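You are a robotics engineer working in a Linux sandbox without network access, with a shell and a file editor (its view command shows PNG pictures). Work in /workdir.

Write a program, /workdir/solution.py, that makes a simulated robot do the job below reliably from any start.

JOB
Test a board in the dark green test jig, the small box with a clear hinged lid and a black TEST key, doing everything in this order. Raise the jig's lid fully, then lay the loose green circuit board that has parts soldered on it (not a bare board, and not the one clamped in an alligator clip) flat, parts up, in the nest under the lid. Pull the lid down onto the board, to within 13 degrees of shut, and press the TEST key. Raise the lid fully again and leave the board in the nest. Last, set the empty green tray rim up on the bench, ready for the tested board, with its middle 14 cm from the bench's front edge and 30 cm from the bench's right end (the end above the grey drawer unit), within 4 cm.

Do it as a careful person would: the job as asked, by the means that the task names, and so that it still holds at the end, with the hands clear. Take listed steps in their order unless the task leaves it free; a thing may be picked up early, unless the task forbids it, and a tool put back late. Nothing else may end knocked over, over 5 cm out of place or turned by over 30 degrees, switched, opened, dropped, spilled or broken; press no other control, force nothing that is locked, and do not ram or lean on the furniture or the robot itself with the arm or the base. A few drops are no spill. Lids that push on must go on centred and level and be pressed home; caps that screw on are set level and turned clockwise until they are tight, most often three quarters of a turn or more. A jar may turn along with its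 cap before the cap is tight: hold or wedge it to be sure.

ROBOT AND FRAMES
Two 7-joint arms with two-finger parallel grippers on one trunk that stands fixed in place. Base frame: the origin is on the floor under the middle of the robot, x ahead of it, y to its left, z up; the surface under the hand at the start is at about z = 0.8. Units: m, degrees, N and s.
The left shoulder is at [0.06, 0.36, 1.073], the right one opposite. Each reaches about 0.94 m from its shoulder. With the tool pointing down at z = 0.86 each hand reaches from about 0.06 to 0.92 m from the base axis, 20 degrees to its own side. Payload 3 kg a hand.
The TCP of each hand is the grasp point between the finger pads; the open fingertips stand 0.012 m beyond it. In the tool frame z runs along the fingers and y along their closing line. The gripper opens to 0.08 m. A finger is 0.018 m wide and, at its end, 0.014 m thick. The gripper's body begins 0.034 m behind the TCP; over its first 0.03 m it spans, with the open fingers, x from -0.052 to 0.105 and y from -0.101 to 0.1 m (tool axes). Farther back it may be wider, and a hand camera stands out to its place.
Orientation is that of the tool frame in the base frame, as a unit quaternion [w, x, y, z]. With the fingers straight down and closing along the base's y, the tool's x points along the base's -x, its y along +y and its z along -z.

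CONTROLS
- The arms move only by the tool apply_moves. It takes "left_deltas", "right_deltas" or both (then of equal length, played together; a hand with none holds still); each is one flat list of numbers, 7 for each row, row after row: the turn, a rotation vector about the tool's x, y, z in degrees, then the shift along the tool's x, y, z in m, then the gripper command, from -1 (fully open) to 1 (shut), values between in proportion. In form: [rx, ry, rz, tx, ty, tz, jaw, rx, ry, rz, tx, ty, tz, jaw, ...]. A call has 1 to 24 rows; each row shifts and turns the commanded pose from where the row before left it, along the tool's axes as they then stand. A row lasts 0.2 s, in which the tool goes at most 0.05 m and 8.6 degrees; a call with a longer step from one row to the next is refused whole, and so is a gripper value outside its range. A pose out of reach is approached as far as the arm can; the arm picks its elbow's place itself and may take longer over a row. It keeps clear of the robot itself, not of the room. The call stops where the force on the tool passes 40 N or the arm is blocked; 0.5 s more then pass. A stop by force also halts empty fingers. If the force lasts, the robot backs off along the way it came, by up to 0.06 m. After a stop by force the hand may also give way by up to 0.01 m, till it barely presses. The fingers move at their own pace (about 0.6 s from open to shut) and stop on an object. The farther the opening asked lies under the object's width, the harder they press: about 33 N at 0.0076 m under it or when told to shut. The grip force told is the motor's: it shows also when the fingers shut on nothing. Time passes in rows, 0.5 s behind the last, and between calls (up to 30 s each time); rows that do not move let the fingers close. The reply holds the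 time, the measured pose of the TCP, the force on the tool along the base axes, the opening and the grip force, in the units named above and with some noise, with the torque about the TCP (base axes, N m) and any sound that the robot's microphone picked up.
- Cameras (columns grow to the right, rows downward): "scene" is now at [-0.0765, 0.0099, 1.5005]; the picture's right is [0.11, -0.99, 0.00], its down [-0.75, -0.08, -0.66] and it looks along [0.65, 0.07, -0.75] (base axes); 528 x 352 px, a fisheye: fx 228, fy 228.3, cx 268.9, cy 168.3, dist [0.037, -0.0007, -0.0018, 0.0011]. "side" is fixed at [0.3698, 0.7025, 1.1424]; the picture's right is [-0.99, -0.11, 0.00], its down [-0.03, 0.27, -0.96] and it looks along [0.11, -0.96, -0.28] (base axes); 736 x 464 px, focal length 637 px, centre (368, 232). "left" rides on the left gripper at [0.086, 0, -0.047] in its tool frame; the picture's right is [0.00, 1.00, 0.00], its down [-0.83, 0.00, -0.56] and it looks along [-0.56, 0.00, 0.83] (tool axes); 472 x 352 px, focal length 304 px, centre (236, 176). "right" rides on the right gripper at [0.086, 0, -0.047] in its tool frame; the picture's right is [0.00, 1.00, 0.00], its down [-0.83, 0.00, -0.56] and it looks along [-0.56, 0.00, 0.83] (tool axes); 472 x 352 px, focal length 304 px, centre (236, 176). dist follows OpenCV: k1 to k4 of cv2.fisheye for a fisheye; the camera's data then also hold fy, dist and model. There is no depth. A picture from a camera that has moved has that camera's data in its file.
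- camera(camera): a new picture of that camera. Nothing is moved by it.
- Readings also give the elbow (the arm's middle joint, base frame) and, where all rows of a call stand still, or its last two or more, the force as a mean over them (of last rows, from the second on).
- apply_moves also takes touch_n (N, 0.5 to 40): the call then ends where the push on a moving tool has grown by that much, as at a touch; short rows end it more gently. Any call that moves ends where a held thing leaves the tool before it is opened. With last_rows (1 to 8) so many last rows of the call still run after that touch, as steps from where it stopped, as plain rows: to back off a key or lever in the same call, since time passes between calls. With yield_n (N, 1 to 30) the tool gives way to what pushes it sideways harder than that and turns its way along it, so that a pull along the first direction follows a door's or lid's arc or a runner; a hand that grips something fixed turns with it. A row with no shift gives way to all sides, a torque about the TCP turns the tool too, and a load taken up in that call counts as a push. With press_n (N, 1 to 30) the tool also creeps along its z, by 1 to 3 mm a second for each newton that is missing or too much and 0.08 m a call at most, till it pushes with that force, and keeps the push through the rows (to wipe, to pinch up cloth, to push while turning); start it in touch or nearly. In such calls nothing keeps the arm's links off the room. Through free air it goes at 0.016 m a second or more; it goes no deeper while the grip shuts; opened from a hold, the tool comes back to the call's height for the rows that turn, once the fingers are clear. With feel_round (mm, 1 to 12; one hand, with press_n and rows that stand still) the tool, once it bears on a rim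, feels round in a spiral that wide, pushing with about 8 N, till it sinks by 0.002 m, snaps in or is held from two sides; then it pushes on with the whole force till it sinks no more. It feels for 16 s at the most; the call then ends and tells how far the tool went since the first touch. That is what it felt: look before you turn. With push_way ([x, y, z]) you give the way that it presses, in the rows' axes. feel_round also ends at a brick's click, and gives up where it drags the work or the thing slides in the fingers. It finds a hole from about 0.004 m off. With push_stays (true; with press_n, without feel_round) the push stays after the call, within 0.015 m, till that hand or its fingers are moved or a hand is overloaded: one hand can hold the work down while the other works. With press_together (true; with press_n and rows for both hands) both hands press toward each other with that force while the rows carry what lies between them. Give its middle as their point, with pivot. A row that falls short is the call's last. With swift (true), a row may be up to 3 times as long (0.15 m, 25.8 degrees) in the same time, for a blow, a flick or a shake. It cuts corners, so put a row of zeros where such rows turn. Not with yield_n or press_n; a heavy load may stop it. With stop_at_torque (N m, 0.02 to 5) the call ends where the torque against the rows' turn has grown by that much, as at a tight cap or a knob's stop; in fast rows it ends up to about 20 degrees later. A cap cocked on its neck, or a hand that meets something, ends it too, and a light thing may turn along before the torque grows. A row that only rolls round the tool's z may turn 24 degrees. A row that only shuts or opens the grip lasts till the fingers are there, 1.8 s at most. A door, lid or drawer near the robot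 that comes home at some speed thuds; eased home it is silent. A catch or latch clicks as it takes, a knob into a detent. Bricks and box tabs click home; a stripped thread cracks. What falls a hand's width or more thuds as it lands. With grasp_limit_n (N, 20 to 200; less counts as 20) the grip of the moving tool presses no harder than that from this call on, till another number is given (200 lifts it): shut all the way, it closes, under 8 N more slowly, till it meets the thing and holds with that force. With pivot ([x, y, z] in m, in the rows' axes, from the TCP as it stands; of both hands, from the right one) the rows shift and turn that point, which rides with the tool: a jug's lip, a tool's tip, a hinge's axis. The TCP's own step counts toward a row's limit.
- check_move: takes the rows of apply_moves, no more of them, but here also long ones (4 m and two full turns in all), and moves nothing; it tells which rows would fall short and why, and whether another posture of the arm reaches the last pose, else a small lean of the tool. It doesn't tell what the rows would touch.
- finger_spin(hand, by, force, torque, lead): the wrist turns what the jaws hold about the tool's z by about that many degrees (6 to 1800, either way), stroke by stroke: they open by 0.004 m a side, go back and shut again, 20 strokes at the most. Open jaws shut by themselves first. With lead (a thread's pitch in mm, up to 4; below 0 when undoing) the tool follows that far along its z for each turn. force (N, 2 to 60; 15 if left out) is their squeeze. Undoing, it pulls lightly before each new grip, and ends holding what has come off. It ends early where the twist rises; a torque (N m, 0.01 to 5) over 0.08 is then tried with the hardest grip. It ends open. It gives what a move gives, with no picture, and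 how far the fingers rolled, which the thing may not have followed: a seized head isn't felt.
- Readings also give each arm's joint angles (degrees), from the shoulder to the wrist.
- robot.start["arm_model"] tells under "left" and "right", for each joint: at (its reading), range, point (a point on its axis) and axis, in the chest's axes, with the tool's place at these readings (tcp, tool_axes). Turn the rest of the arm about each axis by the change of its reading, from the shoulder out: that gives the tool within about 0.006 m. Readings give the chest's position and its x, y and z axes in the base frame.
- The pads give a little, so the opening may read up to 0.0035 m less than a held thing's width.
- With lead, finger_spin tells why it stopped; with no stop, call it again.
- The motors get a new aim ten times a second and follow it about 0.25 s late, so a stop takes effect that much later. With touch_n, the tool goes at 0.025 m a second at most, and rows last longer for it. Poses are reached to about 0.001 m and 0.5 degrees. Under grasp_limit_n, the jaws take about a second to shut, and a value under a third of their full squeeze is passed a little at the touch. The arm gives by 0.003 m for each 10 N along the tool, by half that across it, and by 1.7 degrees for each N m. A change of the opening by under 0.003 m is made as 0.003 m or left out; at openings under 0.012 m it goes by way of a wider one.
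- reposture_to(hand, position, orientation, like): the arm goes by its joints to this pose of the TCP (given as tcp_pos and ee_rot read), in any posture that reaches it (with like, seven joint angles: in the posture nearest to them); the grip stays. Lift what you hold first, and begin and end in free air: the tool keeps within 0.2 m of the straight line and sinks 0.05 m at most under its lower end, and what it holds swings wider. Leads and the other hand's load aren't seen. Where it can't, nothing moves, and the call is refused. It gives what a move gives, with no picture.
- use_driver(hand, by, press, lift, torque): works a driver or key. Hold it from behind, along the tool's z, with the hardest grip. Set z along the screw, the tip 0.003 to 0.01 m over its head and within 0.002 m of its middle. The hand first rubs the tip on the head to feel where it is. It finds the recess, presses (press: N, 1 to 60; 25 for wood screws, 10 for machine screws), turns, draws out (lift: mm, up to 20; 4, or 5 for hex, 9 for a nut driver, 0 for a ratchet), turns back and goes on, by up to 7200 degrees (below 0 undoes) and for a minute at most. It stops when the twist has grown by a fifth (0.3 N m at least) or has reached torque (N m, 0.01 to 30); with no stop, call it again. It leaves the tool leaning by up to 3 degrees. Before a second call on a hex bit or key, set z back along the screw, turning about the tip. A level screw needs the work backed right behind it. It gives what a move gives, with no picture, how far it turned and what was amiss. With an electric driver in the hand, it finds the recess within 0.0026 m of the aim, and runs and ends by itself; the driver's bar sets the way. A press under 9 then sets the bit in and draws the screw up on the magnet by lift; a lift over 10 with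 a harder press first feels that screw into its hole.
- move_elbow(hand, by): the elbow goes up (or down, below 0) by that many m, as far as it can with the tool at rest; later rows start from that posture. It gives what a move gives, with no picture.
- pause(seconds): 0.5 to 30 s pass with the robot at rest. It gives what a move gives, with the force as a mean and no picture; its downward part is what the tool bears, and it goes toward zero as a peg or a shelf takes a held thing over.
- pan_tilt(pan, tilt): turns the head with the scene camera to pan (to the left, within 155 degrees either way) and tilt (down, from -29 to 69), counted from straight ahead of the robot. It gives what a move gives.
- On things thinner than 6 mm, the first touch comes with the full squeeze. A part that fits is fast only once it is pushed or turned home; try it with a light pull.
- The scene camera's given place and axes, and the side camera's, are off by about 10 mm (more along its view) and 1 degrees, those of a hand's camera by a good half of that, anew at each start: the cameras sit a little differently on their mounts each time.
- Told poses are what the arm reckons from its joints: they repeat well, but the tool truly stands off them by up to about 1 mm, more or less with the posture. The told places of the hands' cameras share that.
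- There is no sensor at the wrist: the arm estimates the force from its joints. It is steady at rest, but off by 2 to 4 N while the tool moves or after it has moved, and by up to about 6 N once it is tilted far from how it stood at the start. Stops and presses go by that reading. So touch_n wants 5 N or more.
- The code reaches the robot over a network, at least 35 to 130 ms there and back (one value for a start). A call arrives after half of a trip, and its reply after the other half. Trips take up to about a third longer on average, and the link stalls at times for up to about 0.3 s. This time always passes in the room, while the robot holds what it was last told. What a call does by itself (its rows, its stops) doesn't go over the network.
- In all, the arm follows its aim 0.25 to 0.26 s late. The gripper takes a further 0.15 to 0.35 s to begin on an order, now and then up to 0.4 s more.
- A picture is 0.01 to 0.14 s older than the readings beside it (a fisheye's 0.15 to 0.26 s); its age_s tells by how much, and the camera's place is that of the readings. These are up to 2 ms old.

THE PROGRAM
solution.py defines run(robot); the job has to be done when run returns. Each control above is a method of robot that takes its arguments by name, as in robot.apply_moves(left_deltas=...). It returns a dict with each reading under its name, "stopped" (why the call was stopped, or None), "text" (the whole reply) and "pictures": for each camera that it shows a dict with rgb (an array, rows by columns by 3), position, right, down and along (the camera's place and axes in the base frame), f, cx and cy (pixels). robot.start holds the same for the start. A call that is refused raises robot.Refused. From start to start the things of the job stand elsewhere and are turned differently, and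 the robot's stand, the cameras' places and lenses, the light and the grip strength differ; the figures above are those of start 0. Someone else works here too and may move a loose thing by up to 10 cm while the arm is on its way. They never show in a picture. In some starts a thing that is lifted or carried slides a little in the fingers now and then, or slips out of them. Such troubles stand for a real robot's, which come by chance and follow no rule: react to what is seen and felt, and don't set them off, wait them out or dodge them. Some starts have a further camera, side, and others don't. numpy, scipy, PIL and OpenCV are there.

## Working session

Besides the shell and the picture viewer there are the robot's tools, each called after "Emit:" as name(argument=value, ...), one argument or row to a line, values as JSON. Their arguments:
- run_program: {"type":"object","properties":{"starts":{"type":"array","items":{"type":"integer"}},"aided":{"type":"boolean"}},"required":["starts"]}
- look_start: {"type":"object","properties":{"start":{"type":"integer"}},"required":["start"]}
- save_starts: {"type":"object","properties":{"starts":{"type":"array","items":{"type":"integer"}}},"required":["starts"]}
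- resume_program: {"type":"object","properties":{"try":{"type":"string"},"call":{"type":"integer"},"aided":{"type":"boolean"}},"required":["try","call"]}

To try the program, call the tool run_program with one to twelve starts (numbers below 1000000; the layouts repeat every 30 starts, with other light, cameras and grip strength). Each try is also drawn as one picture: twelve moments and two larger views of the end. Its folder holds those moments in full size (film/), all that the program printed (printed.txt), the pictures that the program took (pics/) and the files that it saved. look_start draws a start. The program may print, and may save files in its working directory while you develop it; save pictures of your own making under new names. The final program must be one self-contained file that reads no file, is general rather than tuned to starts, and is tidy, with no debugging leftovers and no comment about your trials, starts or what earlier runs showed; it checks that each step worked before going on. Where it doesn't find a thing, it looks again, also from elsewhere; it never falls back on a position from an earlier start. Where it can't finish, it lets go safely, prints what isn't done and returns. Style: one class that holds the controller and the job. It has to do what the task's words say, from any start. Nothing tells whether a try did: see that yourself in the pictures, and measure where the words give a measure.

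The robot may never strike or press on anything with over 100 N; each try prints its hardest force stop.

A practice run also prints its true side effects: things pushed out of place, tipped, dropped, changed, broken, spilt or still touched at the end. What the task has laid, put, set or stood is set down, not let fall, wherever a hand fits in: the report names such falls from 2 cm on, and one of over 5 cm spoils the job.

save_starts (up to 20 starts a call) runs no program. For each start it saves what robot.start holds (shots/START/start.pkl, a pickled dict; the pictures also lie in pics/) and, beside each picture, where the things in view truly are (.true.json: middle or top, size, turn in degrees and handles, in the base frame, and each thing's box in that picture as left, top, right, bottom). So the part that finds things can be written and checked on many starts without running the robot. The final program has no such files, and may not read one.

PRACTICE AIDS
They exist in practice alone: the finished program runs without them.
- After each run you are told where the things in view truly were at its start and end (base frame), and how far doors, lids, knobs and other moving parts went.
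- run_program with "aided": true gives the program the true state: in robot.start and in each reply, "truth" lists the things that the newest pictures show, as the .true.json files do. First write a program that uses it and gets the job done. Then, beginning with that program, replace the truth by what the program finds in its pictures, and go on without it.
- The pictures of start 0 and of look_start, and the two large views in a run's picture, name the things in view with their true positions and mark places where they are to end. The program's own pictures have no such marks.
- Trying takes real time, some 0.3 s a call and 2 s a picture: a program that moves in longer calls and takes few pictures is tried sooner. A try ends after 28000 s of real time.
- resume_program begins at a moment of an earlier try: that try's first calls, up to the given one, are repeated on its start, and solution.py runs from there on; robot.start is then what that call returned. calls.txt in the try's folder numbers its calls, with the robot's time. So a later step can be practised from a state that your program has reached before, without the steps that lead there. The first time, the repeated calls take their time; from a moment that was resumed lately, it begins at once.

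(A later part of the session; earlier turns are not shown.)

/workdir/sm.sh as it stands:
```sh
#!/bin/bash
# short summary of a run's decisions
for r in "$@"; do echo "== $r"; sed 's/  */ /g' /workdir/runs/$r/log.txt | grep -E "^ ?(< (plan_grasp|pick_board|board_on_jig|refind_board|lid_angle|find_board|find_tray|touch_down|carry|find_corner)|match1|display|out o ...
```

```bash
cd /workdir && ls && ls runs | tail -20 && wc -l dev/*.py && ./sm.sh 014_start5 014_start7 014_start9 014_start2
```

```text
ba.py
base.py
build.sh
c1.py
c10.py
c11.py
c2.py
c3.py
c4.py
c5.py
c6.py
c7.py
c8.py
c9.py
dev
exp.py
hm.py
lg.sh
m.py
mont.py
mounts.pkl
mounts2.pkl
pics
pr.sh
runs
shots
sm.sh
solution.py
start0
t1.py
tab.py
v
010_start7
010_start8
010_start9
011_start1
011_start11
011_start14
011_start2
011_start20
011_start8
012_start1
013_start0
013_start3
013_start6
013_start8
014_start0
014_start2
014_start4
014_start5
014_start7
014_start9
    8 dev/ed.py
  107 dev/p0_head.py
   95 dev/p1_geom.py
  188 dev/p2_vision.py
  150 dev/p3_room.py
  554 dev/p4_job.py
   25 dev/util.py
  102 dev/z_debug.py
 1229 total
== 014_start5
 lid -5|lid 98|m 4 <0.6493 -0.1099 y0.1 s0.90> d=[0.3 0. ]|BJ None|find_board <0.6409 0.1975 y-0.5 s0.72>|G('edges', 90, 20) left False |RF <0.6404 0.1994 y-0.1 s0.79>|G('edges', 90, 20) left False |td 0|PK <0.6402 0.1994 y0.1>|td 0.0001|G('socket', 0, -13) right True |RF <0.5330 0.1702 y0.3 s0.76>|G('socket', 0, -13) right True |td 0.0017|PK <0.5334 0.1703 0.7986 y0.7>|td -0.0016|m 4 <0.6488 -0.1099 y0.1 s0.92> d=[ 0.1 -0. ]|BJ <0.6491 -0.1095 y0.3 s0.73>|RF <0.6491 -0.1095 y0.3 s0.73>|lid 98|lid -5|lid -4|display corr 0.35|lid -5|lid -3|#108 t181 apply r 0.6041 -0.1096 0.8613 [ 1 -22 0] o40.0/0 F[0 0 0] {'touch_n': 10} STOP the force on the tool passed i|lid -5|lid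 97|m 4 <0.6535 -0.1081 y1.4 s0.92> d=[ 0.2 -0. ]|BJ <0.6541 -0.1075 y1.9 s0.70>|find_corner <0.3047 -0.4482 y0.1>|find_tray <0.4706 -0.0526 y-134.8 s0.82>|find_tray <0.5017 -0.1187 y45.3 s0.82>|td 0.0003|find_tray <0.4453 -0.1457 y-135.0 s0.82>
== 014_start7
 lid -5|lid 99|m 4 <0.5957 -0.1090 y0.3 s0.94> d=[ 0.4 -0. ]|BJ None|find_board <0.5928 0.2000 y-0.1 s0.68>|G('edges', 90, 20) left False |RF <0.5904 0.1999 y0.2 s0.77>|G('edges', 90, 20) left False |td 0.0001|PK <0.5900 0.1998 y0.1>|td 0|G('socket', 0, -13) right True |RF <0.4809 0.2017 y-1.7 s0.75>|G('socket', 0, -13) right True |td 0.0003|PK <0.4809 0.2017 0.7999 y-1.8>|td 0.0020|m 4 <0.5957 -0.1093 y0.3 s0.94> d=[ 0.1 -0. ]|BJ <0.5959 -0.1083 y-0.1 s0.69>|RF <0.5959 -0.1083 y-0.1 s0.69>|G('socket', 0, -19) right True |td -0.0013|PK <0.5954 -0.1077 y0.0>|td 0.0008|m 4 <0.5955 -0.1091 y0.3 s0.91> d=[ 0.3 -0. ]|BJ <0.5965 -0.1089 y1.3 s0.70>|RF <0.5965 -0.1089 y1.3 s0.70>|G('socket', 0, -19) right True |td -0.0018|PK <0.5961 -0.1098 y1.3>|td 0.0035|m 4 <0.5959 -0.1094 y0.3 s0.92> d=[ 0.2 -0.1]|BJ <0.5970 -0.1086 y-0.8 s0.67>|RF <0.5970 -0.1086 y-0.8 s0.67>|lid 100|lid -7|lid 1|display corr 0.42|lid -7|lid 100|m 4 <0.5973 -0.1080 y1.8 s0.93> d=[ 0.3 -0.1]|BJ <0.5979 -0.1066 y0.5 s0.68>|find_corner <0.2509 -0.4478 y0.8>|find_tray <0.4072 -0.0468 y-87.9 s0.82>|td -0.0001|find_tray <0.3862 -0.1445 y-88.0 s0.82>
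== 014_start9
 lid -3|lid 98|m 4 <0.5962 -0.0616 y-0.6 s0.90> d=[ 0.4 -0. ]|BJ None|find_board <0.5912 0.2487 y-0.5 s0.71>|G('edges', 90, 20) left False |RF <0.5905 0.2499 y-0.4 s0.77>|G('edges', 90, 20) left False |PK None|G('edges', 90, 28) left False |RF <0.6243 0.3136 y-14.3 s0.76>|G('edges', -90, 20) left False |RF <0.6244 0.3136 y-14.2 s0.76>|G('edges', -90, 20) left False |td 0.0010|PK <0.6233 0.3141 y-14.2>|td -0.0010|G('socket', 0, -13) right True |RF <0.4290 0.2400 y1.7 s0.77>|G('socket', 0, -13) right True |td -0.0001|PK <0.4289 0.2399 y1.1>|td 0.0002|m 4 <0.5961 -0.0614 y-0.7 s0.88> d=[0.3 0. ]|BJ <0.5978 -0.0624 y-0.0 s0.71>|RF <0.5978 -0.0624 y-0.0 s0.71>|G('socket', 0, -19) right True |td -0.0001|PK <0.5978 -0.0621 y0.1>|td -0|m 4 <0.5964 -0.0611 y-0.6 s0.90> d=[0.2 0. ]|BJ <0.5966 -0.0623 y-0.0 s0.73>|RF <0.5966 -0.0623 y-0.0 s0.73>|G('socket', 0, -19) right True |td -0|PK <0.5966 -0.0619 y-0.3>|td -0.0006|m 4 <0.5965 -0.0632 y-0.8 s0.92> d=[ 0.4 -0. ]|BJ None|m 4 <0.5965 -0.0633 y-0.8 s0.91> d=[ 0.4 -0. ]|BJ None|m 4 <0.5967 -0.0630 y-0.8 s0.91> d=[ 0.5 -0. ]|BJ None|RF None|find_board <0.5300 -0.1595 y-96.0 s0.68>|G('edges', 90, -18) right False |RF <0.5289 -0.1598 y-95.3 s0.74>|G('edges', 90, -18) right False |td -0.0001|PK <0.5294 -0.1593 y-95.2>|td 0.0005|G('socket', 0, -13) right True |RF <0.4896 -0.1599 y-0.5 s0.77>|G('socket', 0, -13) right True |td 0.0007|PK <0.4898 -0.1602 0.7992 y-0.5>|td -0.0011|m 4 <0.5962 -0.0634 y-0.8 s0.89> d=[0.1 0. ]|BJ <0.5966 -0.0645 y0.4 s0.70>|RF <0.5966 -0.0645 y0.4 s0.70>|lid 99|lid -4|lid -4|display corr 0.4|lid 0|lid 100|m 4 <0.6003 -0.0617 y-2.8 s0.90> d=[0.3 0. ]|BJ <0.6002 -0.0629 y-2.9 s0.73>|find_corner <0.2514 -0.4034 y-0.5>|find_tray <0.4048 0.0373 y50.1 s0.80>|td 0.0002|find_tray <0.3931 -0.1062 y49.5 s0.78>
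== 014_start2
 lid -1|lid 99|m 4 <0.6455 -0.0572 y1.3 s0.92> d=[0.4 0. ]|BJ None|find_board <0.6392 0.2518 y0.5 s0.68>|G('edges', 90, 20) left False |RF <0.6397 0.2499 y0.0 s0.77>|G('edges', 90, 20) left False |td 0.0017|PK <0.6393 0.2499 y0.1>|td -0.0013|G('socket', 0, -13) right True |RF <0.4790 0.2111 y1.0 s0.73>|G('socket', 0, -13) right True |td -0.0001|PK <0.4790 0.2107 0.7997 y1.0>|td 0.0018|m 4 <0.6452 -0.0576 y1.6 s0.92> d=[ 0.1 -0. ]|BJ <0.6453 -0.0559 y2.0 s0.69>|RF <0.6453 -0.0559 y2.0 s0.69>|G('socket', 0, -13) right True |td -0.0009|PK <0.6451 -0.0563 y1.8>|td 0.0008|m 4 <0.6452 -0.0575 y1.5 s0.92> d=[ 0.2 -0. ]|BJ <0.6459 -0.0556 y1.2 s0.68>|RF <0.6459 -0.0556 y1.2 s0.68>|G('socket', 0, -13) right True |td -0.0008|PK <0.6456 -0.0557 y1.4>|td 0.0010|m 4 <0.6452 -0.0576 y1.5 s0.94> d=[0.2 0. ]|BJ <0.6455 -0.0573 y2.3 s0.68>|RF <0.6455 -0.0573 y2.3 s0.68>|lid 99|lid -1|lid 0|display corr 0.38|lid -1|lid 99|m 4 <0.6464 -0.0562 y1.6 s0.92> d=[0.4 0. ]|BJ <0.6470 -0.0561 y1.7 s0.69>|find_corner <0.2965 -0.3990 y0.3>|find_tray <0.4680 0.0184 y-1.9 s0.82>|find_tray <0.4957 0.0839 y-2.8 s0.81>|td 0.0003|find_tray <0.4358 -0.0985 y177.5 s0.82>
```

```bash
cd /workdir && cat dev/p0_head.py dev/p1_geom.py dev/p2_vision.py
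```

```text
"""Tests a circuit board in the test jig, then sets the pass tray ready.

Everything is found in the hand cameras' pictures by matching small box models. The board's
surroundings leave no room for the grasp that fits into the jig, so the board is first laid
on free bench by one grasp and then taken by its USB socket into the nest.
"""
from itertools import combinations, product
from types import SimpleNamespace

import cv2
import numpy as np
from scipy import ndimage
from scipy.optimize import least_squares
from scipy.spatial.transform import Rotation

MM = 0.001
BENCH_Z = 0.8
DOWN = np.diag([-1.0, 1.0, -1.0])
SIDE = {"left": 1, "right": -1}
OTHER = {"left": "right", "right": "left"}
SHOULDER = np.array([0.06, 0.36])

# The hand, in tool axes; boxes are x, y and z ranges in mm.
FULLY_OPEN = 0.08
CAMERA_AT = np.array([86, 0, -47]) * MM
CAMERA_PITCH = 55.8
PAD_CORNERS = np.array([[9.0, -38.15, 10.05], [9.0, 38.15, 10.05]]) * MM
HAND_BOXES = [
    (-22, 22, -101, 101, -60, -34),
    (-32, 32, -101, 101, -100, -60),
    (-52, -22, -18, 18, -85, -43),
    (22, 85, -8, 8, -85, -58),
    (84, 112, -15, 15, -85, -47),
]

# Things as coloured boxes, drawn in this order.
BLACK, GREY, WHITE, PALE = (35, 32, 32), (135, 135, 120), (215, 215, 210), (185, 175, 150)

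# The board: x toward its slide switch, y toward its USB socket, z up from its underside.
BOARD = [
    ((-11.4, 11.4, -17.6, 17.6, 0, 1), (22, 85, 48)),
    ((-10, -1, -9.3, -6.3, 1, 1.4), GREY),
    ((-6.5, -1, -6.3, 7.5, 1, 1.4), (90, 110, 85)),
    ((-10, -6.5, -6.3, 7.5, 1, 1.4), (65, 80, 60)),
    ((1, 10.4, -9.3, -7.9, 1, 1.4), GREY),
    ((8, 10.4, -7.9, -4.7, 1, 1.4), GREY),
    ((1.3, 6, 11, 15, 1, 1.3), (95, 135, 105)),
    ((0, 6.8, -6.5, 0, 1, 1.2), GREY),
    ((0.9, 5.9, -5.8, -0.8, 1, 1.9), BLACK),
    ((-0.4, 10, -14.9, -12.5, 1, 2), PALE),
    ((7, 9.8, 12.4, 15.7, 1, 2.3), PALE),
    ((-9.8, -0.9, 10.7, 18, 1, 4.2), (105, 92, 80)),
    ((12, 16.2, 5.6, 7.2, 1.5, 3), BLACK),
    ((8.4, 12, 1, 9, 1, 3.4), WHITE),
]
SOCKET_Y = 14.35 * MM

# The jig: origin on its top in the middle of the nest, x toward the hinge.
FENCES = [
    ((-16.3, -12.3, -12, 12, 0, 3.2), PALE),
    ((12.3, 16.3, -14, 0, 0, 3.2), PALE),
    ((-8.2, 8.2, -22.5, -18.5, 0, 3.2), PALE),
    ((-8.2, 8.2, 18.5, 22.5, 0, 3.2), PALE),
]
JIG = [
    ((-64.5, 40.5, -53, 53, -39, 0), (50, 56, 24)),
    ((-65, -65, -10, 41, -28, -10), BLACK),
    ((-65, -65, -6, 37, -24, -14), (170, 340, 350)),
    ((-64.5, 40.5, -53, 53, 0, 0), (45, 80, 58)),
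    ((-60.3, -55.2, -35, 36, 0, 0), GREY),
    ((-7, 7.5, 30.5, 35.5, 0, 0), GREY),
    ((31, 40, -35, -30, 0, 14), BLACK),
    ((31, 40, 30, 35, 0, 14), BLACK),
] + FENCES
JIG_TOP = BENCH_Z + 39 * MM
OPEN_JIG = [(-67, 43, -55, 55, 0, 0), (-18, 18, -24, 24, 0, 3), (39, 62, -36, 36, 0, 92)]
BESIDE_JIG = [(-140, -65, -90, 90, 0, 0), (40, 110, -90, 90, 0, 0),
              (-65, 40, -130, -52, 0, 0), (-65, 40, 52, 130, 0, 0)]
SEAT = np.array([0, 0, 2]) * MM
HINGE = np.array([36, 0, 12]) * MM
KEY = np.array([-68, -35, -17]) * MM
DISPLAY = np.array([-65, 15.5, -19]) * MM
LID_OPEN = 100

TRAY = [((-50, 50, -35, 35, 0, 14), (30, 125, 40)), ((-47, 47, -32, 32, 14, 14), (22, 100, 30))]
TRAY_FROM_CORNER = np.array([0.14, 0.30, 0.0])

# What to search for: the level it is drawn on, limits to its red and blue against its green
# (log ratios), the area of such a patch, and the least score of a match.
A_JIG = SimpleNamespace(model=JIG, z=JIG_TOP, reds=(-0.15, -0.03), blue=1, cm2=(10, 250), score=0.55)
A_BOARD = SimpleNamespace(model=BOARD, z=BENCH_Z + 2 * MM, reds=(-0.15, 0, 0.12), blue=-0.05,
                          cm2=(2, 16), score=0.5)
A_TRAY = SimpleNamespace(model=TRAY, z=BENCH_Z, reds=(-0.15,), blue=-0.05, cm2=(30, 130), score=0.65)

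# The mapped part of the bench.
MAP_MIDDLE, MAP_HALF, CELL = np.array([0.56, 0.0]), np.array([0.36, 0.56]), 2 * MM

# Camera places (x, y, pitch) for a first survey, and more for what that doesn't show.
SURVEY_Z = 1.14
SURVEY = {
    "right": [(0.44, -0.26, 70), (0.36, -0.08, 70), (0.50, -0.10, 74)],
    "left": [(0.36, 0.34, 70), (0.40, 0.14, 70), (0.50, 0.25, 72)],
}
WIDER_SURVEY = {
    "right": [(0.30, -0.25, 80), (0.30, 0.0, 80), (0.54, -0.36, 66), (0.52, 0.04, 66)],
    "left": [(0.30, 0.22, 80), (0.50, 0.05, 68), (0.55, 0.36, 68), (0.42, 0.50, 68)],
}


# Geometry. A pose is x, y, z, then yaw, tilt and roll in degrees from pointing straight down.

def about(axis, degrees):
    return Rotation.from_euler(axis, degrees, degrees=True).as_matrix()


def wrap(degrees, period=360):
    return (degrees + period / 2) % period - period / 2


def frame(at, yaw):
    """A level frame: its origin and its turn about the vertical."""
    return SimpleNamespace(at=np.array(at, float), yaw=float(wrap(yaw)), axes=about("z", yaw))


def placed(base, points):
    return base.at + np.asarray(points) @ base.axes.T


def within(base, points):
    return (np.asarray(points) - base.at) @ base.axes


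def apart(a, b):
    return float(np.linalg.norm(np.asarray(a)[:2] - np.asarray(b)[:2]))


def corners(box):
    return np.array(list(product(box[0:2], box[2:4], box[4:6]))) * MM


def lattice(box):
    """Points all through a box, 6 mm apart at the most."""
    ranges = [np.linspace(a, b, int(abs(b - a) / 6) + 2) for a, b in zip(box[::2], box[1::2])]
    return np.array(list(product(*ranges))) * MM


def attitude(pose):
    return Rotation.from_euler("ZYX", pose[3:], degrees=True).as_matrix() @ DOWN


def pose_with(tool_point, at, yaw, tilt):
    """The pose that brings a point of the tool to a place."""
    pose = np.array([0, 0, 0, wrap(yaw), tilt, 0], float)
    pose[:3] = at - attitude(pose) @ tool_point
    return pose


def tip_at(at, yaw, tilt):
    """The pose that brings the fingertips' lowest edge to a place."""
    return pose_with(np.array([9 if tilt < 0 else -9, 0, 12]) * MM, at, yaw, tilt)


def looking_at(target, distance, yaw, pitch):
    eye = target - distance * (about("z", yaw) @ about("y", pitch))[:, 0]
    return pose_with(CAMERA_AT, eye, yaw, pitch - CAMERA_PITCH)


def shifted(pose, by):
    return pose + np.r_[by, 0, 0, 0]


def raised(pose, by):
    return shifted(pose, [0, 0, by])


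def carried(pose, thing, goal):
    """The pose that brings a thing, held at the given pose, to a goal."""
    yaw = wrap(pose[3] + goal.yaw - thing.yaw)
    return np.r_[placed(goal, within(thing, pose[:3])), yaw, pose[4:]]


def subdivide(way, step, turn=7.5):
    poses = [way[0]]
    for start, end in zip(way, way[1:]):
        change = np.abs(end - start)
        count = max(1, int(np.ceil(max(np.linalg.norm(change[:3]) / step, change[3:].sum() / turn))))
        poses.extend(np.linspace(start, end, count + 1)[1:])
    return poses


def deltas(poses, opening):
    """The rows of apply_moves that lead through some poses."""
    rows = []
    for start, end in zip(poses, poses[1:]):
        back = attitude(start).T
        turn = Rotation.from_matrix(back @ attitude(end)).as_rotvec(degrees=True)
        rows.append([*turn, *back @ (end - start)[:3], 1 - 2 * opening / FULLY_OPEN])
    return np.array(rows)


def lid_tab(jig, angle, radius):
    return placed(jig, HINGE + about("y", angle) @ [-radius, 0, 3 * MM])


# Vision. A view is a picture with its camera's place and the pose of the hand that took it.

def mounted(shot, mount):
    """The shot with its camera's place corrected by a shift and a turn."""
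    view = SimpleNamespace(**vars(shot))
    view.eye = shot.eye + shot.axes @ mount[:3]
    view.axes = shot.axes @ Rotation.from_rotvec(mount[3:]).as_matrix()
    return view


def project(view, points):
    local = (points - view.eye) @ view.axes
    return local[..., :2] / np.maximum(local[..., 2:], MM) * view.f + view.centre


def pad_corners(shots):
    """Pixels of the open pads' inner tips: the pads alone are dark in every shot."""
    zoom, first = 4, 190
    bright = np.max([shot.rgb[first:].max(2) for shot in shots], 0).astype(np.float32)
    bright = cv2.resize(cv2.GaussianBlur(bright, (0, 0), 0.6), None, fx=zoom, fy=zoom)
    dark = bright < (np.percentile(bright, 2) + np.median(bright)) / 2
    dark = cv2.morphologyEx(dark.astype(np.uint8), cv2.MORPH_OPEN, np.ones((21, 21)))
    labels = ndimage.label(dark)[0]
    tips = []
    for side, half in enumerate(np.array_split(labels, 2, axis=1)):
        pad = labels == np.bincount(half[half > 0], minlength=2)[1:].argmax() + 1
        row = np.argmax(pad.sum(1) > 15 * zoom)
        band = pad[row + 2 * zoom:row + 6 * zoom]
        columns = np.flatnonzero(band.all(0))[3 * zoom:-3 * zoom]
        if len(columns) == 0:
            return None
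        inner = band.argmax(1) if side else band.shape[1] - band[:, ::-1].argmax(1)
        tips.append([inner.mean(), pad[:, columns].argmax(0).mean() + first * zoom])
    return np.array(tips) / zoom - 0.5


def fit_mount(shots, otherwise):
    """The least shift and turn of the camera that put the pads where the shots show them."""
    tips = pad_corners(shots)
    if tips is None:
        return otherwise
    pads = shots[0].tcp + PAD_CORNERS @ shots[0].tool.T

    def misfit(mount):
        return np.r_[(project(mounted(shots[0], mount), pads) - tips).ravel() * 5, mount / 0.006]

    fit = least_squares(misfit, np.zeros(6), x_scale=MM)
    return fit.x if fit.cost < 20 else otherwise


def unhidden(view, covers=()):
    """1 where the picture shows the room, 0 behind the fingers and other sets of points."""
    inner = view.opening / MM / 2
    covers = list(covers)
    for side in (-1, 1):
        for box in ((-10, 10, side * (inner - 1), side * (inner + 15), -12, 12),
                    (-12, 12, side * inner, side * (inner + 28), -30, -12)):
            covers.append(view.tcp + corners(box) @ view.tool.T)
    mask = np.ones(view.rgb.shape[:2], np.uint8)
    for cover in covers:
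        cv2.fillConvexPoly(mask, cv2.convexHull(np.rint(project(view, cover)).astype(np.int32)), 0)
    return mask


def rectify(view, image, base, half, step):
    """An image of a view on the plane of a frame: rows run along its x, columns along its y."""
    rows, columns = np.rint(np.asarray(half) / step).astype(int)
    origin = placed(base, [-rows * step, -columns * step, 0]) - view.eye
    plane = np.c_[base.axes[:, 1] * step, base.axes[:, 0] * step, origin]
    lens = np.array([[view.f, 0, view.centre[0]], [0, view.f, view.centre[1]], [0, 0, 1]])
    return cv2.warpPerspective(image, lens @ view.axes.T @ plane, (2 * columns + 1, 2 * rows + 1),
                               flags=cv2.INTER_LINEAR | cv2.WARP_INVERSE_MAP)


def sketch(model, middle, eye, half, step, ground):
    """A model as rectify would show it round a point; both that and the eye in its frame."""
    zoom = 3
    size = 2 * np.rint(half / step).astype(int) + 1
    canvas = np.full((*size * zoom, 3), ground, np.uint8)
    for box, colour in model:
        points = corners(box)
        flat = eye[:2] + (points[:, :2] - eye[:2]) * eye[2] / (eye[2] - points[:, 2:]) - middle[:2]
        pixels = (((flat / step + size / 2) * zoom - 0.5) * 16).astype(np.int32)[:, ::-1]
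        for face, shade in ((pixels, 0.5), (pixels[1::2], 1.0)):
            cv2.fillConvexPoly(canvas, cv2.convexHull(face), [c * shade for c in colour], shift=4)
    small = cv2.resize(canvas, tuple(size[::-1]), interpolation=cv2.INTER_AREA)
    return cv2.GaussianBlur(small, (0, 0), 0.7)


def tones(rgb, step):
    """Fine detail of brightness and two hue ratios: what light and shade change least."""
    red, green, blue = np.log(rgb.astype(np.float32) + 12).transpose(2, 0, 1)
    light = (red + green + blue) / 3
    detail = light - cv2.GaussianBlur(light, (0, 0), 6 * MM / step)
    return np.dstack([detail, red - green, blue - green])


def bounds(model):
    """The middle of a model's footprint and its half sizes, with a margin."""
    points = np.vstack([corners(box) for box, _ in model])[:, :2]
    half = np.ptp(points, axis=0) / 2
    return np.r_[points.min(0) + half, 0], half * 1.08 + 1.5 * MM


def summit(values, index):
    """How far a parabola's top lies from the largest of some values."""
    if not 0 < index < len(values) - 1:
        return 0.0
    left, middle, right = values[index - 1:index + 2]
    return 0.5 * (right - left) / max(2 * middle - left - right, 1e-9)


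def match(view, model, guess, reach, turns, step, covers=()):
    """The frame, shifted by up to reach and turned by one of turns, that fits a view best."""
    middle, half = bounds(model)
    half, slack = np.rint(half / step) * step, int(np.ceil(reach / step))
    mask = unhidden(view, covers)
    scores, places = [], []
    for turn in turns:
        base = frame(placed(guess, middle), guess.yaw + turn)
        image = rectify(view, view.rgb, base, half + slack * step, step)
        seen = rectify(view, mask, base, half + slack * step, step) > 0
        rim = seen.copy()
        rim[slack + 2:-slack - 2, slack + 2:-slack - 2] = False
        if seen.mean() < 0.2:
            scores.append(-1.0)
            places.append(base.at)
            continue
        ground = np.median(image[rim if rim.any() else seen], axis=0)
        image[~seen] = ground
        drawn = sketch(model, middle, within(base, view.eye) + middle, half, step, ground)
        if reach < half.max() / 4:
            drawn[~seen[slack:-slack, slack:-slack]] = ground
        field = cv2.matchTemplate(tones(image, step), tones(drawn, step), cv2.TM_CCOEFF_NORMED)
        row, column = np.unravel_index(field.argmax(), field.shape)
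        peak = np.array([row + summit(field[:, column], row), column + summit(field[row], column)])
        scores.append(float(field.max()))
        places.append(placed(base, [*(peak - slack) * step, 0]))
    best = int(np.argmax(scores))
    yaw = guess.yaw + np.interp(best + summit(scores, best), range(len(turns)), turns)
    fit = frame(places[best] - about("z", yaw) @ middle, yaw)
    fit.score, fit.eye = scores[best], view.eye
    fit.seen = rectify(view, mask, frame(places[best], yaw), half, step).mean()
    return fit


def locate(view, model, guess, reach, span, covers=()):
    """Finds a model within reach (m) and span (degrees) of a guess, coarsely, then finely."""
    step = bounds(model)[1].max() / 30
    coarse = match(view, model, guess, reach, np.arange(-span, span + 1, 6.0), step, covers)
    return match(view, model, coarse, 3 * step, np.linspace(-4.5, 4.5, 7), step / 3, covers)


def triangulate(first, second):
    """Where the lines of sight of two fits of one thing cross, and by how much they miss."""
    ways = np.c_[first.at - first.eye, second.eye - second.at]
    along = np.linalg.lstsq(ways, second.eye - first.eye, rcond=None)[0]
    near, far = first.eye + along[0] * ways[:, 0], second.eye - along[1] * ways[:, 1]
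    return (near + far) / 2, float(np.linalg.norm(near - far))


def lid_angle(view, jig):
    """The lid's angle, from where on its arc the black tab shows."""
    red, green, _ = np.log(cv2.GaussianBlur(view.rgb.astype(np.float32), (0, 0), 0.8) + 12).transpose(2, 0, 1)
    light = red + 3 * np.maximum(green - red, 0)
    angles, contrasts = np.arange(-8, LID_OPEN + 7), []
    for angle in angles:
        tab = lid_tab(jig, angle, 72.7 * MM)
        across = np.cross(tab - view.eye, jig.axes[:, 1])
        across /= np.linalg.norm(across)

        def shade(sideways, lengthways):
            spots = np.array(list(product(sideways, lengthways))) @ [jig.axes[:, 1], across]
            pixels = project(view, tab + spots * MM)
            return ndimage.map_coordinates(light, pixels.T[::-1], order=1, mode="nearest").mean()

        wide, long = np.linspace(-9, 9, 7), np.linspace(-5, 5, 7)
        round_it = [shade([-15], long), shade([15], long), shade(wide, [-9]), shade(wide, [9])]
        contrasts.append(min(round_it) + np.mean(round_it) - 2 * shade(wide, long))
    best = int(np.argmax(contrasts))
    return float(angles[best]) if contrasts[best] > 0.5 else None


def display_text(view, jig, margin):
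    face = SimpleNamespace(at=placed(jig, DISPLAY), axes=jig.axes @ about("y", 90))
    return rectify(view, view.rgb, face, np.array([8, 24]) * MM + margin, 0.5 * MM)[..., 2].copy()
```

```bash
cd /workdir && cat dev/p3_room.py; sed -n 1,260p dev/p4_job.py
```

```text
# Maps of the bench, with rows along x and columns along y.

def hues(rgb):
    """Log ratios of red and of blue to green, and the brightness."""
    smooth = cv2.GaussianBlur(rgb.astype(np.float32), (0, 0), 0.8)
    red, green, blue = np.log(smooth + 12).transpose(2, 0, 1)
    return red - green, blue - green, smooth.max(2)


def is_wood(rgb):
    red, blue, bright = hues(rgb)
    return (red > 0.05) & (red < 0.7) & (blue < np.where(bright > 230, -0.25, -0.4)) & (bright > 45)


def on_map(view, z, mask):
    return rectify(view, mask.astype(np.uint8), frame([*MAP_MIDDLE, z], 0), MAP_HALF, CELL) > 0


def cells(points):
    return (np.asarray(points)[..., :2] - MAP_MIDDLE + MAP_HALF) / CELL


def spots(mask, z):
    """The places of a map's marked cells."""
    flat = np.argwhere(mask) * CELL + MAP_MIDDLE - MAP_HALF
    return np.c_[flat, np.full(len(flat), z)]


def lookup(chart, points):
    return ndimage.map_coordinates(chart, cells(points).T, order=0, mode="nearest")


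def paint(chart, base, box, value):
    outline = cells(placed(base, corners(box)))[:, ::-1]
    cv2.fillConvexPoly(chart, cv2.convexHull(np.rint(outline).astype(np.int32)), value)


def patches(view, kind):
    """The middles of a view's greenish patches that may be a kind of thing."""
    red, blue, _ = hues(view.rgb)
    middles = []
    for limit in kind.reds:
        green = on_map(view, kind.z, (red < limit) & (blue < kind.blue) & (unhidden(view) > 0))
        green = ndimage.binary_opening(ndimage.binary_closing(green, np.ones((3, 3))), np.ones((4, 4)))
        labels = ndimage.label(green)[0]
        for label, area in enumerate(np.bincount(labels.ravel()) * (CELL * 100) ** 2):
            if label and kind.cm2[0] < area < kind.cm2[1]:
                patch = spots(labels == label, kind.z)
                middle = (patch.min(0) + patch.max(0)) / 2
                if all(apart(middle, other) > 8 * MM for other in middles):
                    middles.append(middle)
    return middles


def sightings(views, kind):
    """Good fits of a kind of thing in some views, the best first."""
    middle, half = bounds(kind.model)
    fits = [locate(view, kind.model, frame(patch - middle, 0), 0.7 * half.max(), 180)
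            for view in views for patch in patches(view, kind)]
    fits = [fit for fit in fits if fit.score > kind.score and fit.seen > 0.9]
    return sorted(fits, key=lambda fit: -fit.score)


def heights(views):
    """How high things stand: where several views look through a spot and none sees the ground.

    Ground is wood and all that is blue or green: the mat, the boards and the tray.
    """
    frames = [unhidden(view) for view in views]
    grounds = [cv2.erode((is_wood(view.rgb) | (hues(view.rgb)[0] < -0.25)) * mask, np.ones((5, 5)))
               for view, mask in zip(views, frames)]
    top = np.full(2 * np.rint(MAP_HALF / CELL).astype(int) + 1, BENCH_Z, np.float32)
    for z in BENCH_Z + np.arange(2, 80, 4) * MM:
        seen = np.sum([on_map(view, z, mask) for view, mask in zip(views, frames)], 0)
        free = np.any([on_map(view, z, mask) for view, mask in zip(views, grounds)], 0)
        top[(seen >= 3) & ~free] = z
    return ndimage.maximum_filter(top, 3)


def on_level(view, pixels, z):
    """Where the lines of sight through some pixels meet a level plane."""
    ways = np.c_[(pixels - view.centre) / view.f, np.ones(len(pixels))] @ view.axes.T
    return view.eye + ways * (z - view.eye[2]) / ways[:, 2:]


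def bench_corner(view):
    """The bench's front right corner as far as a view shows wood, and whether that is all."""
    wood, blue = is_wood(view.rgb), hues(view.rgb)[1]
    if wood.mean() < 0.1:
        return None, False
    wood = ndimage.binary_opening(wood & (blue < 0.55 * np.median(blue[wood])), np.ones((5, 5)))
    labels = ndimage.label(wood)[0]
    bench = labels == np.bincount(labels[labels > 0], minlength=2)[1:].argmax() + 1
    columns = np.flatnonzero(bench.sum(0) > 40)
    if len(columns) < 40:
        return None, False
    tops = bench.argmax(0)[columns]
    rows = np.flatnonzero(bench.sum(1) > 40)
    rows = rows[rows > np.median(tops) + 10][:100]
    if len(rows) < 20:
        return None, False
    lefts = bench.argmax(1)[rows]
    front, end = (cv2.fitLine(on_level(view, pixels, BENCH_Z)[:, :2] / MM, cv2.DIST_L1, 0, 0.01, 0.01).ravel()
                  for pixels in (np.c_[columns, tops - 0.5], np.c_[lefts - 0.5, rows]))
    along = np.linalg.solve(np.c_[front[:2], -end[:2]], end[2:] - front[2:])[0]
    yaw = wrap(np.degrees(np.arctan2(front[1], front[0])) + 90, 180)
    whole = min(np.median(tops), np.median(lefts)) > 8 and abs(front[:2] @ end[:2]) < 0.1
    return frame([*(front[2:] + along * front[:2]) * MM, BENCH_Z], yaw), whole


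def hand_points(opening):
    """Points of the hand that must stay clear; the fingertips may meet low things."""
    inner = opening / MM / 2
    fingers = [(-10, 10, side * inner, side * (inner + 16), -34, -8) for side in (-1, 1)]
    return np.vstack([lattice(box) for box in HAND_BOXES + fingers])


def clearance(chart, pose, points):
    """The least height of some points of the tool over what is mapped under them."""
    points = pose[:3] + points @ attitude(pose).T
    return float((points[:, 2] - lookup(chart, points)).min())


def board_grasps(board):
    """Ways to pinch the board, the surest first: by its socket, or across its long edges.

    All of them keep the fingers off the slide switch.
    """
    socket = dict(kind="socket", opening=15 * MM, squeeze=0.0, width=6.3 * MM, press=0.0)
    edges = dict(kind="edges", opening=36 * MM, squeeze=18 * MM, width=21.8 * MM, press=1 * MM)
    ways = [(socket, turn, tilt, [-10 * MM, SOCKET_Y, 2 * MM])
            for turn, tilt in ((0, -13), (0, -19), (180, 13), (180, 22))]
    for tilt, turn in product((10, 20, -10, 28, -18), (90, -90)):
        if tilt * turn > 0:
            ways.append((edges, turn, tilt, [0, -4 * MM, 0]))
        elif abs(tilt) > 15:
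            ways.append((edges, turn, tilt, [0, -13.5 * MM, 0]))
    return [SimpleNamespace(**kind, turn=turn, way=(kind["kind"], turn, tilt),
                            pose=tip_at(placed(board, touch), board.yaw + turn, tilt))
            for kind, turn, tilt, touch in ways]


def tray_grasps(tray):
    """Ways to pinch a wall of the tray at its middle."""
    walls = [(0, [0, side * 33.7 * MM, 4 * MM]) for side in (-1, 1)]
    walls += [(90, [side * 48.7 * MM, 0, 4 * MM]) for side in (-1, 1)]
    tips = np.array([0, 0, 12]) * MM
    return [pose_with(tips, placed(tray, wall), wrap(tray.yaw + turn, 180), 0) for turn, wall in walls]


class BoardTest:
    """The controller of both arms and the job. A step that can't be done raises RuntimeError."""

    def __init__(self, robot):
        self.robot = robot
        self.readings = dict(robot.start)
        self.openings = {hand: FULLY_OPEN for hand in SIDE}
        self.postures = {hand: list(robot.start[f"{hand}_joint angles"]) for hand in SIDE}
        self.mounts = {hand: np.zeros(6) for hand in SIDE}
        self.shots = {hand: [] for hand in SIDE}
        self.views = []
        self.loaded = None
        self.jig = self.tray = self.room = self.bare = None
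        for hand in SIDE:
            self.shoot(hand, robot.start)

    def run(self):
        steps = [
            ("find the test jig", self.find_jig),
            ("raise the lid", self.open_jig),
            ("lay the board in the nest", self.load_jig),
            ("pull the lid down", lambda: self.swing_lid(0)),
            ("press the TEST key", self.press_key),
            ("raise the lid again, the board left in the nest", self.reopen_jig),
            ("set the tray ready", self.set_tray),
        ]
        for index, (_, step) in enumerate(steps):
            try:
                step()
            except (RuntimeError, self.robot.Refused) as trouble:
                print(f"Stopped: {trouble}. Not done: {'; '.join(name for name, _ in steps[index:])}.")
                break
        else:
            print("The board is tested and lies in the open jig; the tray stands ready.")
        self.withdraw()

    # Controller

    def call(self, control, **arguments):
        reply = getattr(self.robot, control)(**arguments)
        self.readings.update(reply)
        return reply

    def pose(self, hand):
        w, x, y, z = self.readings[f"{hand}_ee_rot"]
        turn = Rotation.from_quat([x, y, z, w]) * Rotation.from_matrix(DOWN)
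        return np.r_[self.readings[f"{hand}_tcp_pos"], turn.as_euler("ZYX", degrees=True)]

    def opening(self, hand):
        return self.readings[f"{hand}_opening"]

    def move(self, hand, *way, step=0.045, **options):
        """Leads a hand from its measured pose through some poses; tells why it stopped, if it did."""
        rows = deltas(subdivide([self.pose(hand), *way], step), self.openings[hand])
        for first in range(0, len(rows), 24):
            options[f"{hand}_deltas"] = rows[first:first + 24].ravel().tolist()
            stopped = self.call("apply_moves", **options)["stopped"]
            if stopped:
                return stopped
        return None

    def settle(self, hand, pose, tolerance=0.5 * MM):
        """Takes out, sideways, what the arm's friction left of the way to a pose."""
        for _ in range(8):
            here = self.pose(hand)
            error = (pose - here) * [1, 1, 0, 1, 0, 0]
            if apart(pose, here) < tolerance and abs(error[3]) < 0.7 or self.move(hand, here + 0.7 * error):
                break

    def grip(self, hand, opening, **options):
        self.openings[hand] = opening
        self.move(hand, self.pose(hand), **options)

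    def touch_down(self, hand, z, depth):
        """Sinks past a height till the hand or its load touches; tells how far over it, or None."""
        here = self.pose(hand)
        stopped = self.move(hand, raised(here, z - depth - here[2]), step=2 * MM, touch_n=5)
        return self.pose(hand)[2] - z if stopped else None

    def in_reach(self, hand, *way):
        self.park(OTHER[hand])
        rows = deltas(subdivide([self.pose(hand), *way], 1.0, 90), self.openings[hand])
        try:
            reply = self.robot.check_move(**{f"{hand}_deltas": rows.ravel().tolist()})
        except self.robot.Refused:
            return False
        return "every row is in reach" in reply["text"]

    def way_over(self, hand, pose):
        """Up, across over all that stands about the work, and down to a pose."""
        start = self.pose(hand)
        level = max(start[2], pose[2], BENCH_Z + 0.16)
        return raised(start, level - start[2]), raised(pose, level - pose[2]), pose

    def fly(self, hand, pose):
        """Goes to a pose over the work; tells whether it got there."""
        for attempt in range(3):
            near = attempt and apart(self.pose(hand), pose) < 0.02
            stopped = self.move(hand, *([pose] if near else self.way_over(hand, pose)))
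            error = np.abs(self.pose(hand) - pose)
            if not stopped and error[:3].max() < 6 * MM and error[3:].max() < 3:
                return True
        return False

    def travel(self, hand, pose, opening):
        """Clears the other hand away, then goes to a pose with the fingers at an opening."""
        self.park(OTHER[hand])
        self.openings[hand] = opening
        return self.fly(hand, pose)

    def unwind(self, hand):
        """Brings an arm, high over the bench, back to the posture that it began in."""
        if abs(self.readings[f"{hand}_joint angles"][2] - self.postures[hand][2]) > 25:
            try:
                self.call("reposture_to", hand=hand, position=self.readings[f"{hand}_tcp_pos"],
                          orientation=self.readings[f"{hand}_ee_rot"], like=self.postures[hand])
            except self.robot.Refused:
                pass

    def park(self, hand):
        home = np.array([0.40, SIDE[hand] * 0.48, 1.10, 0, 0, 0])
        if np.linalg.norm((self.pose(hand) - home)[:3]) > 0.02:
            self.fly(hand, home)
            self.unwind(hand)

    def withdraw(self):
        """Sets down what a hand may still hold, and takes both hands clear."""
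        if self.loaded:
            hand, opening = self.loaded
            self.touch_down(hand, self.pose(hand)[2], 0.08)
            self.release(hand, opening)
        for hand in SIDE:
            self.park(hand)

    def release(self, hand, opening):
        self.grip(hand, opening, grasp_limit_n=200)
        self.loaded = None
        self.move(hand, raised(self.pose(hand), 0.03), step=0.015)

    # Looking

    def shoot(self, hand, reply=None):
        """A hand camera's picture; the first few with open fingers also tell how the camera sits."""
        picture = (reply or self.call("camera", camera=hand))["pictures"][hand]
        axes = Rotation.from_matrix(np.c_[picture["right"], picture["down"], picture["along"]])
        pose = self.pose(hand)
        shot = SimpleNamespace(
            rgb=np.ascontiguousarray(picture["rgb"], np.uint8), tcp=pose[:3], tool=attitude(pose),
            eye=pose[:3] + attitude(pose) @ CAMERA_AT, axes=axes.as_matrix(), f=picture["f"],
            centre=np.array([picture["cx"], picture["cy"]]) - 0.5, opening=self.opening(hand))
        if shot.opening > FULLY_OPEN - MM and len(self.shots[hand]) < 9:
            self.shots[hand].append(shot)
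            if len(self.shots[hand]) > 3:
                self.mounts[hand] = fit_mount(self.shots[hand], self.mounts[hand])
        return shot

    def look(self, hand, pose=None):
        if pose is not None:
            self.travel(hand, pose, FULLY_OPEN)
        return mounted(self.shoot(hand), self.mounts[hand])

    def look_down(self, hand, target, distance):
        """A view of a spot from as steeply above as the arm reaches with ease."""
        for pitch in (72, 60, 50):
            pose = looking_at(target, distance, 0, pitch)
            if self.in_reach(hand, *self.way_over(hand, pose)):
                break
        return self.look(hand, pose)

    def survey(self, hand, places):
        shots = []
        for x, y, pitch in places:
            self.travel(hand, pose_with(CAMERA_AT, [x, y, SURVEY_Z], 0, pitch - CAMERA_PITCH), FULLY_OPEN)
            shots.append(self.shoot(hand))
        views = [mounted(shot, self.mounts[hand]) for shot in shots]
        self.views += views
        return views

    # The jig

    def find_jig(self):
        for places in (SURVEY, WIDER_SURVEY):
            fits = sightings(self.survey("right", places["right"]), A_JIG)
            if fits:
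                self.jig = fits[0]
                return
        raise RuntimeError("the jig isn't to be seen")

    def inspect_jig(self):
        """Measures where the jig, which slides easily, now stands; gives the view."""
        for height, reach, span in ((0.20, 0.025, 12), (0.28, 0.12, 60), (0.20, 0.025, 12)):
            eye = placed(self.jig, [-0.055, 0, height])
            view = self.look("right", pose_with(CAMERA_AT, eye, self.jig.yaw, 69 - CAMERA_PITCH))
            fit = locate(view, JIG, self.jig, reach, span)
            if fit.score > 0.5:
                moved, self.jig = apart(fit.at, self.jig.at), fit
                if height < 0.25 and moved < 0.02:
                    return view
        raise RuntimeError("the jig isn't where it was")

    def swing_lid(self, goal):
        """Takes the lid lightly by its tab, which turns between the pads, to an end of its arc."""
        def at(angle):
            tab = lid_tab(self.jig, angle, 76.5 * MM + MM * angle / LID_OPEN)
            return pose_with(np.array([-4, 0, 8]) * MM, tab, self.jig.yaw, -22)

        for attempt in range(6):
            view = self.inspect_jig()
            angle = lid_angle(view, self.jig)
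            if angle is not None and (angle >= goal - 3 if goal else angle <= 4):
                return view
            if angle is None:
                angle = goal if attempt % 2 else LID_OPEN - goal
            start, end = np.clip(angle, 0, LID_OPEN), max(goal + 1, 3)
            clear = self.jig.axes @ [-0.01, 0, 0.03]
            if not self.travel("right", shifted(at(start), clear), 0.04):
                continue
            if not self.move("right", at(start), step=0.01, touch_n=10):
                self.settle("right", at(start), 0.8 * MM)
                self.grip("right", 22.7 * MM)
                if self.readings["right_finger_force"] > 1.5:
                    count = int(abs(end - start) / 5) + 2
                    self.move("right", *map(at, np.linspace(start, end, count)[1:]))
                self.grip("right", 0.04)
            self.move("right", shifted(self.pose("right"), clear), step=0.02)
        raise RuntimeError("the lid doesn't follow")

    def press_key(self):
        """Pushes forward and down at once: that keeps the light jig from sliding away."""
        def at(ahead, up):
            spot = placed(self.jig, KEY + np.array([ahead, 0, up]) * MM)
            return pose_with(np.array([-9, 0, 12]) * MM, spot, self.jig.yaw, -12)

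        def display(margin):
            self.travel("right", at(-10, 18), 0.0)
            return display_text(self.look("right"), self.jig, margin)

        before = display(0)
        for depth in (5, 6, 7, 9):
            self.move("right", at(-6, 2), step=5 * MM)
            self.settle("right", at(-6, 2), 0.8 * MM)
            self.move("right", at(-1, 2), at(depth, -3), step=2 * MM)
            self.move("right", at(-10, -2), at(-12, 8), step=8 * MM)
            self.call("pause", seconds=4)
            self.swing_lid(0)
            if cv2.matchTemplate(display(6 * MM), before, cv2.TM_CCOEFF_NORMED).max() < 0.75:
                return
        raise RuntimeError("the display doesn't answer the key")

    def open_jig(self):
        """Raises the lid fully; gives the board, if it lies on the jig."""
        return self.board_on_jig(self.swing_lid(LID_OPEN))

    def reopen_jig(self):
        board = self.open_jig()
        if board is None or not self.seated(board, 1.6 * MM):
            self.seat_board(board or self.seat())
```

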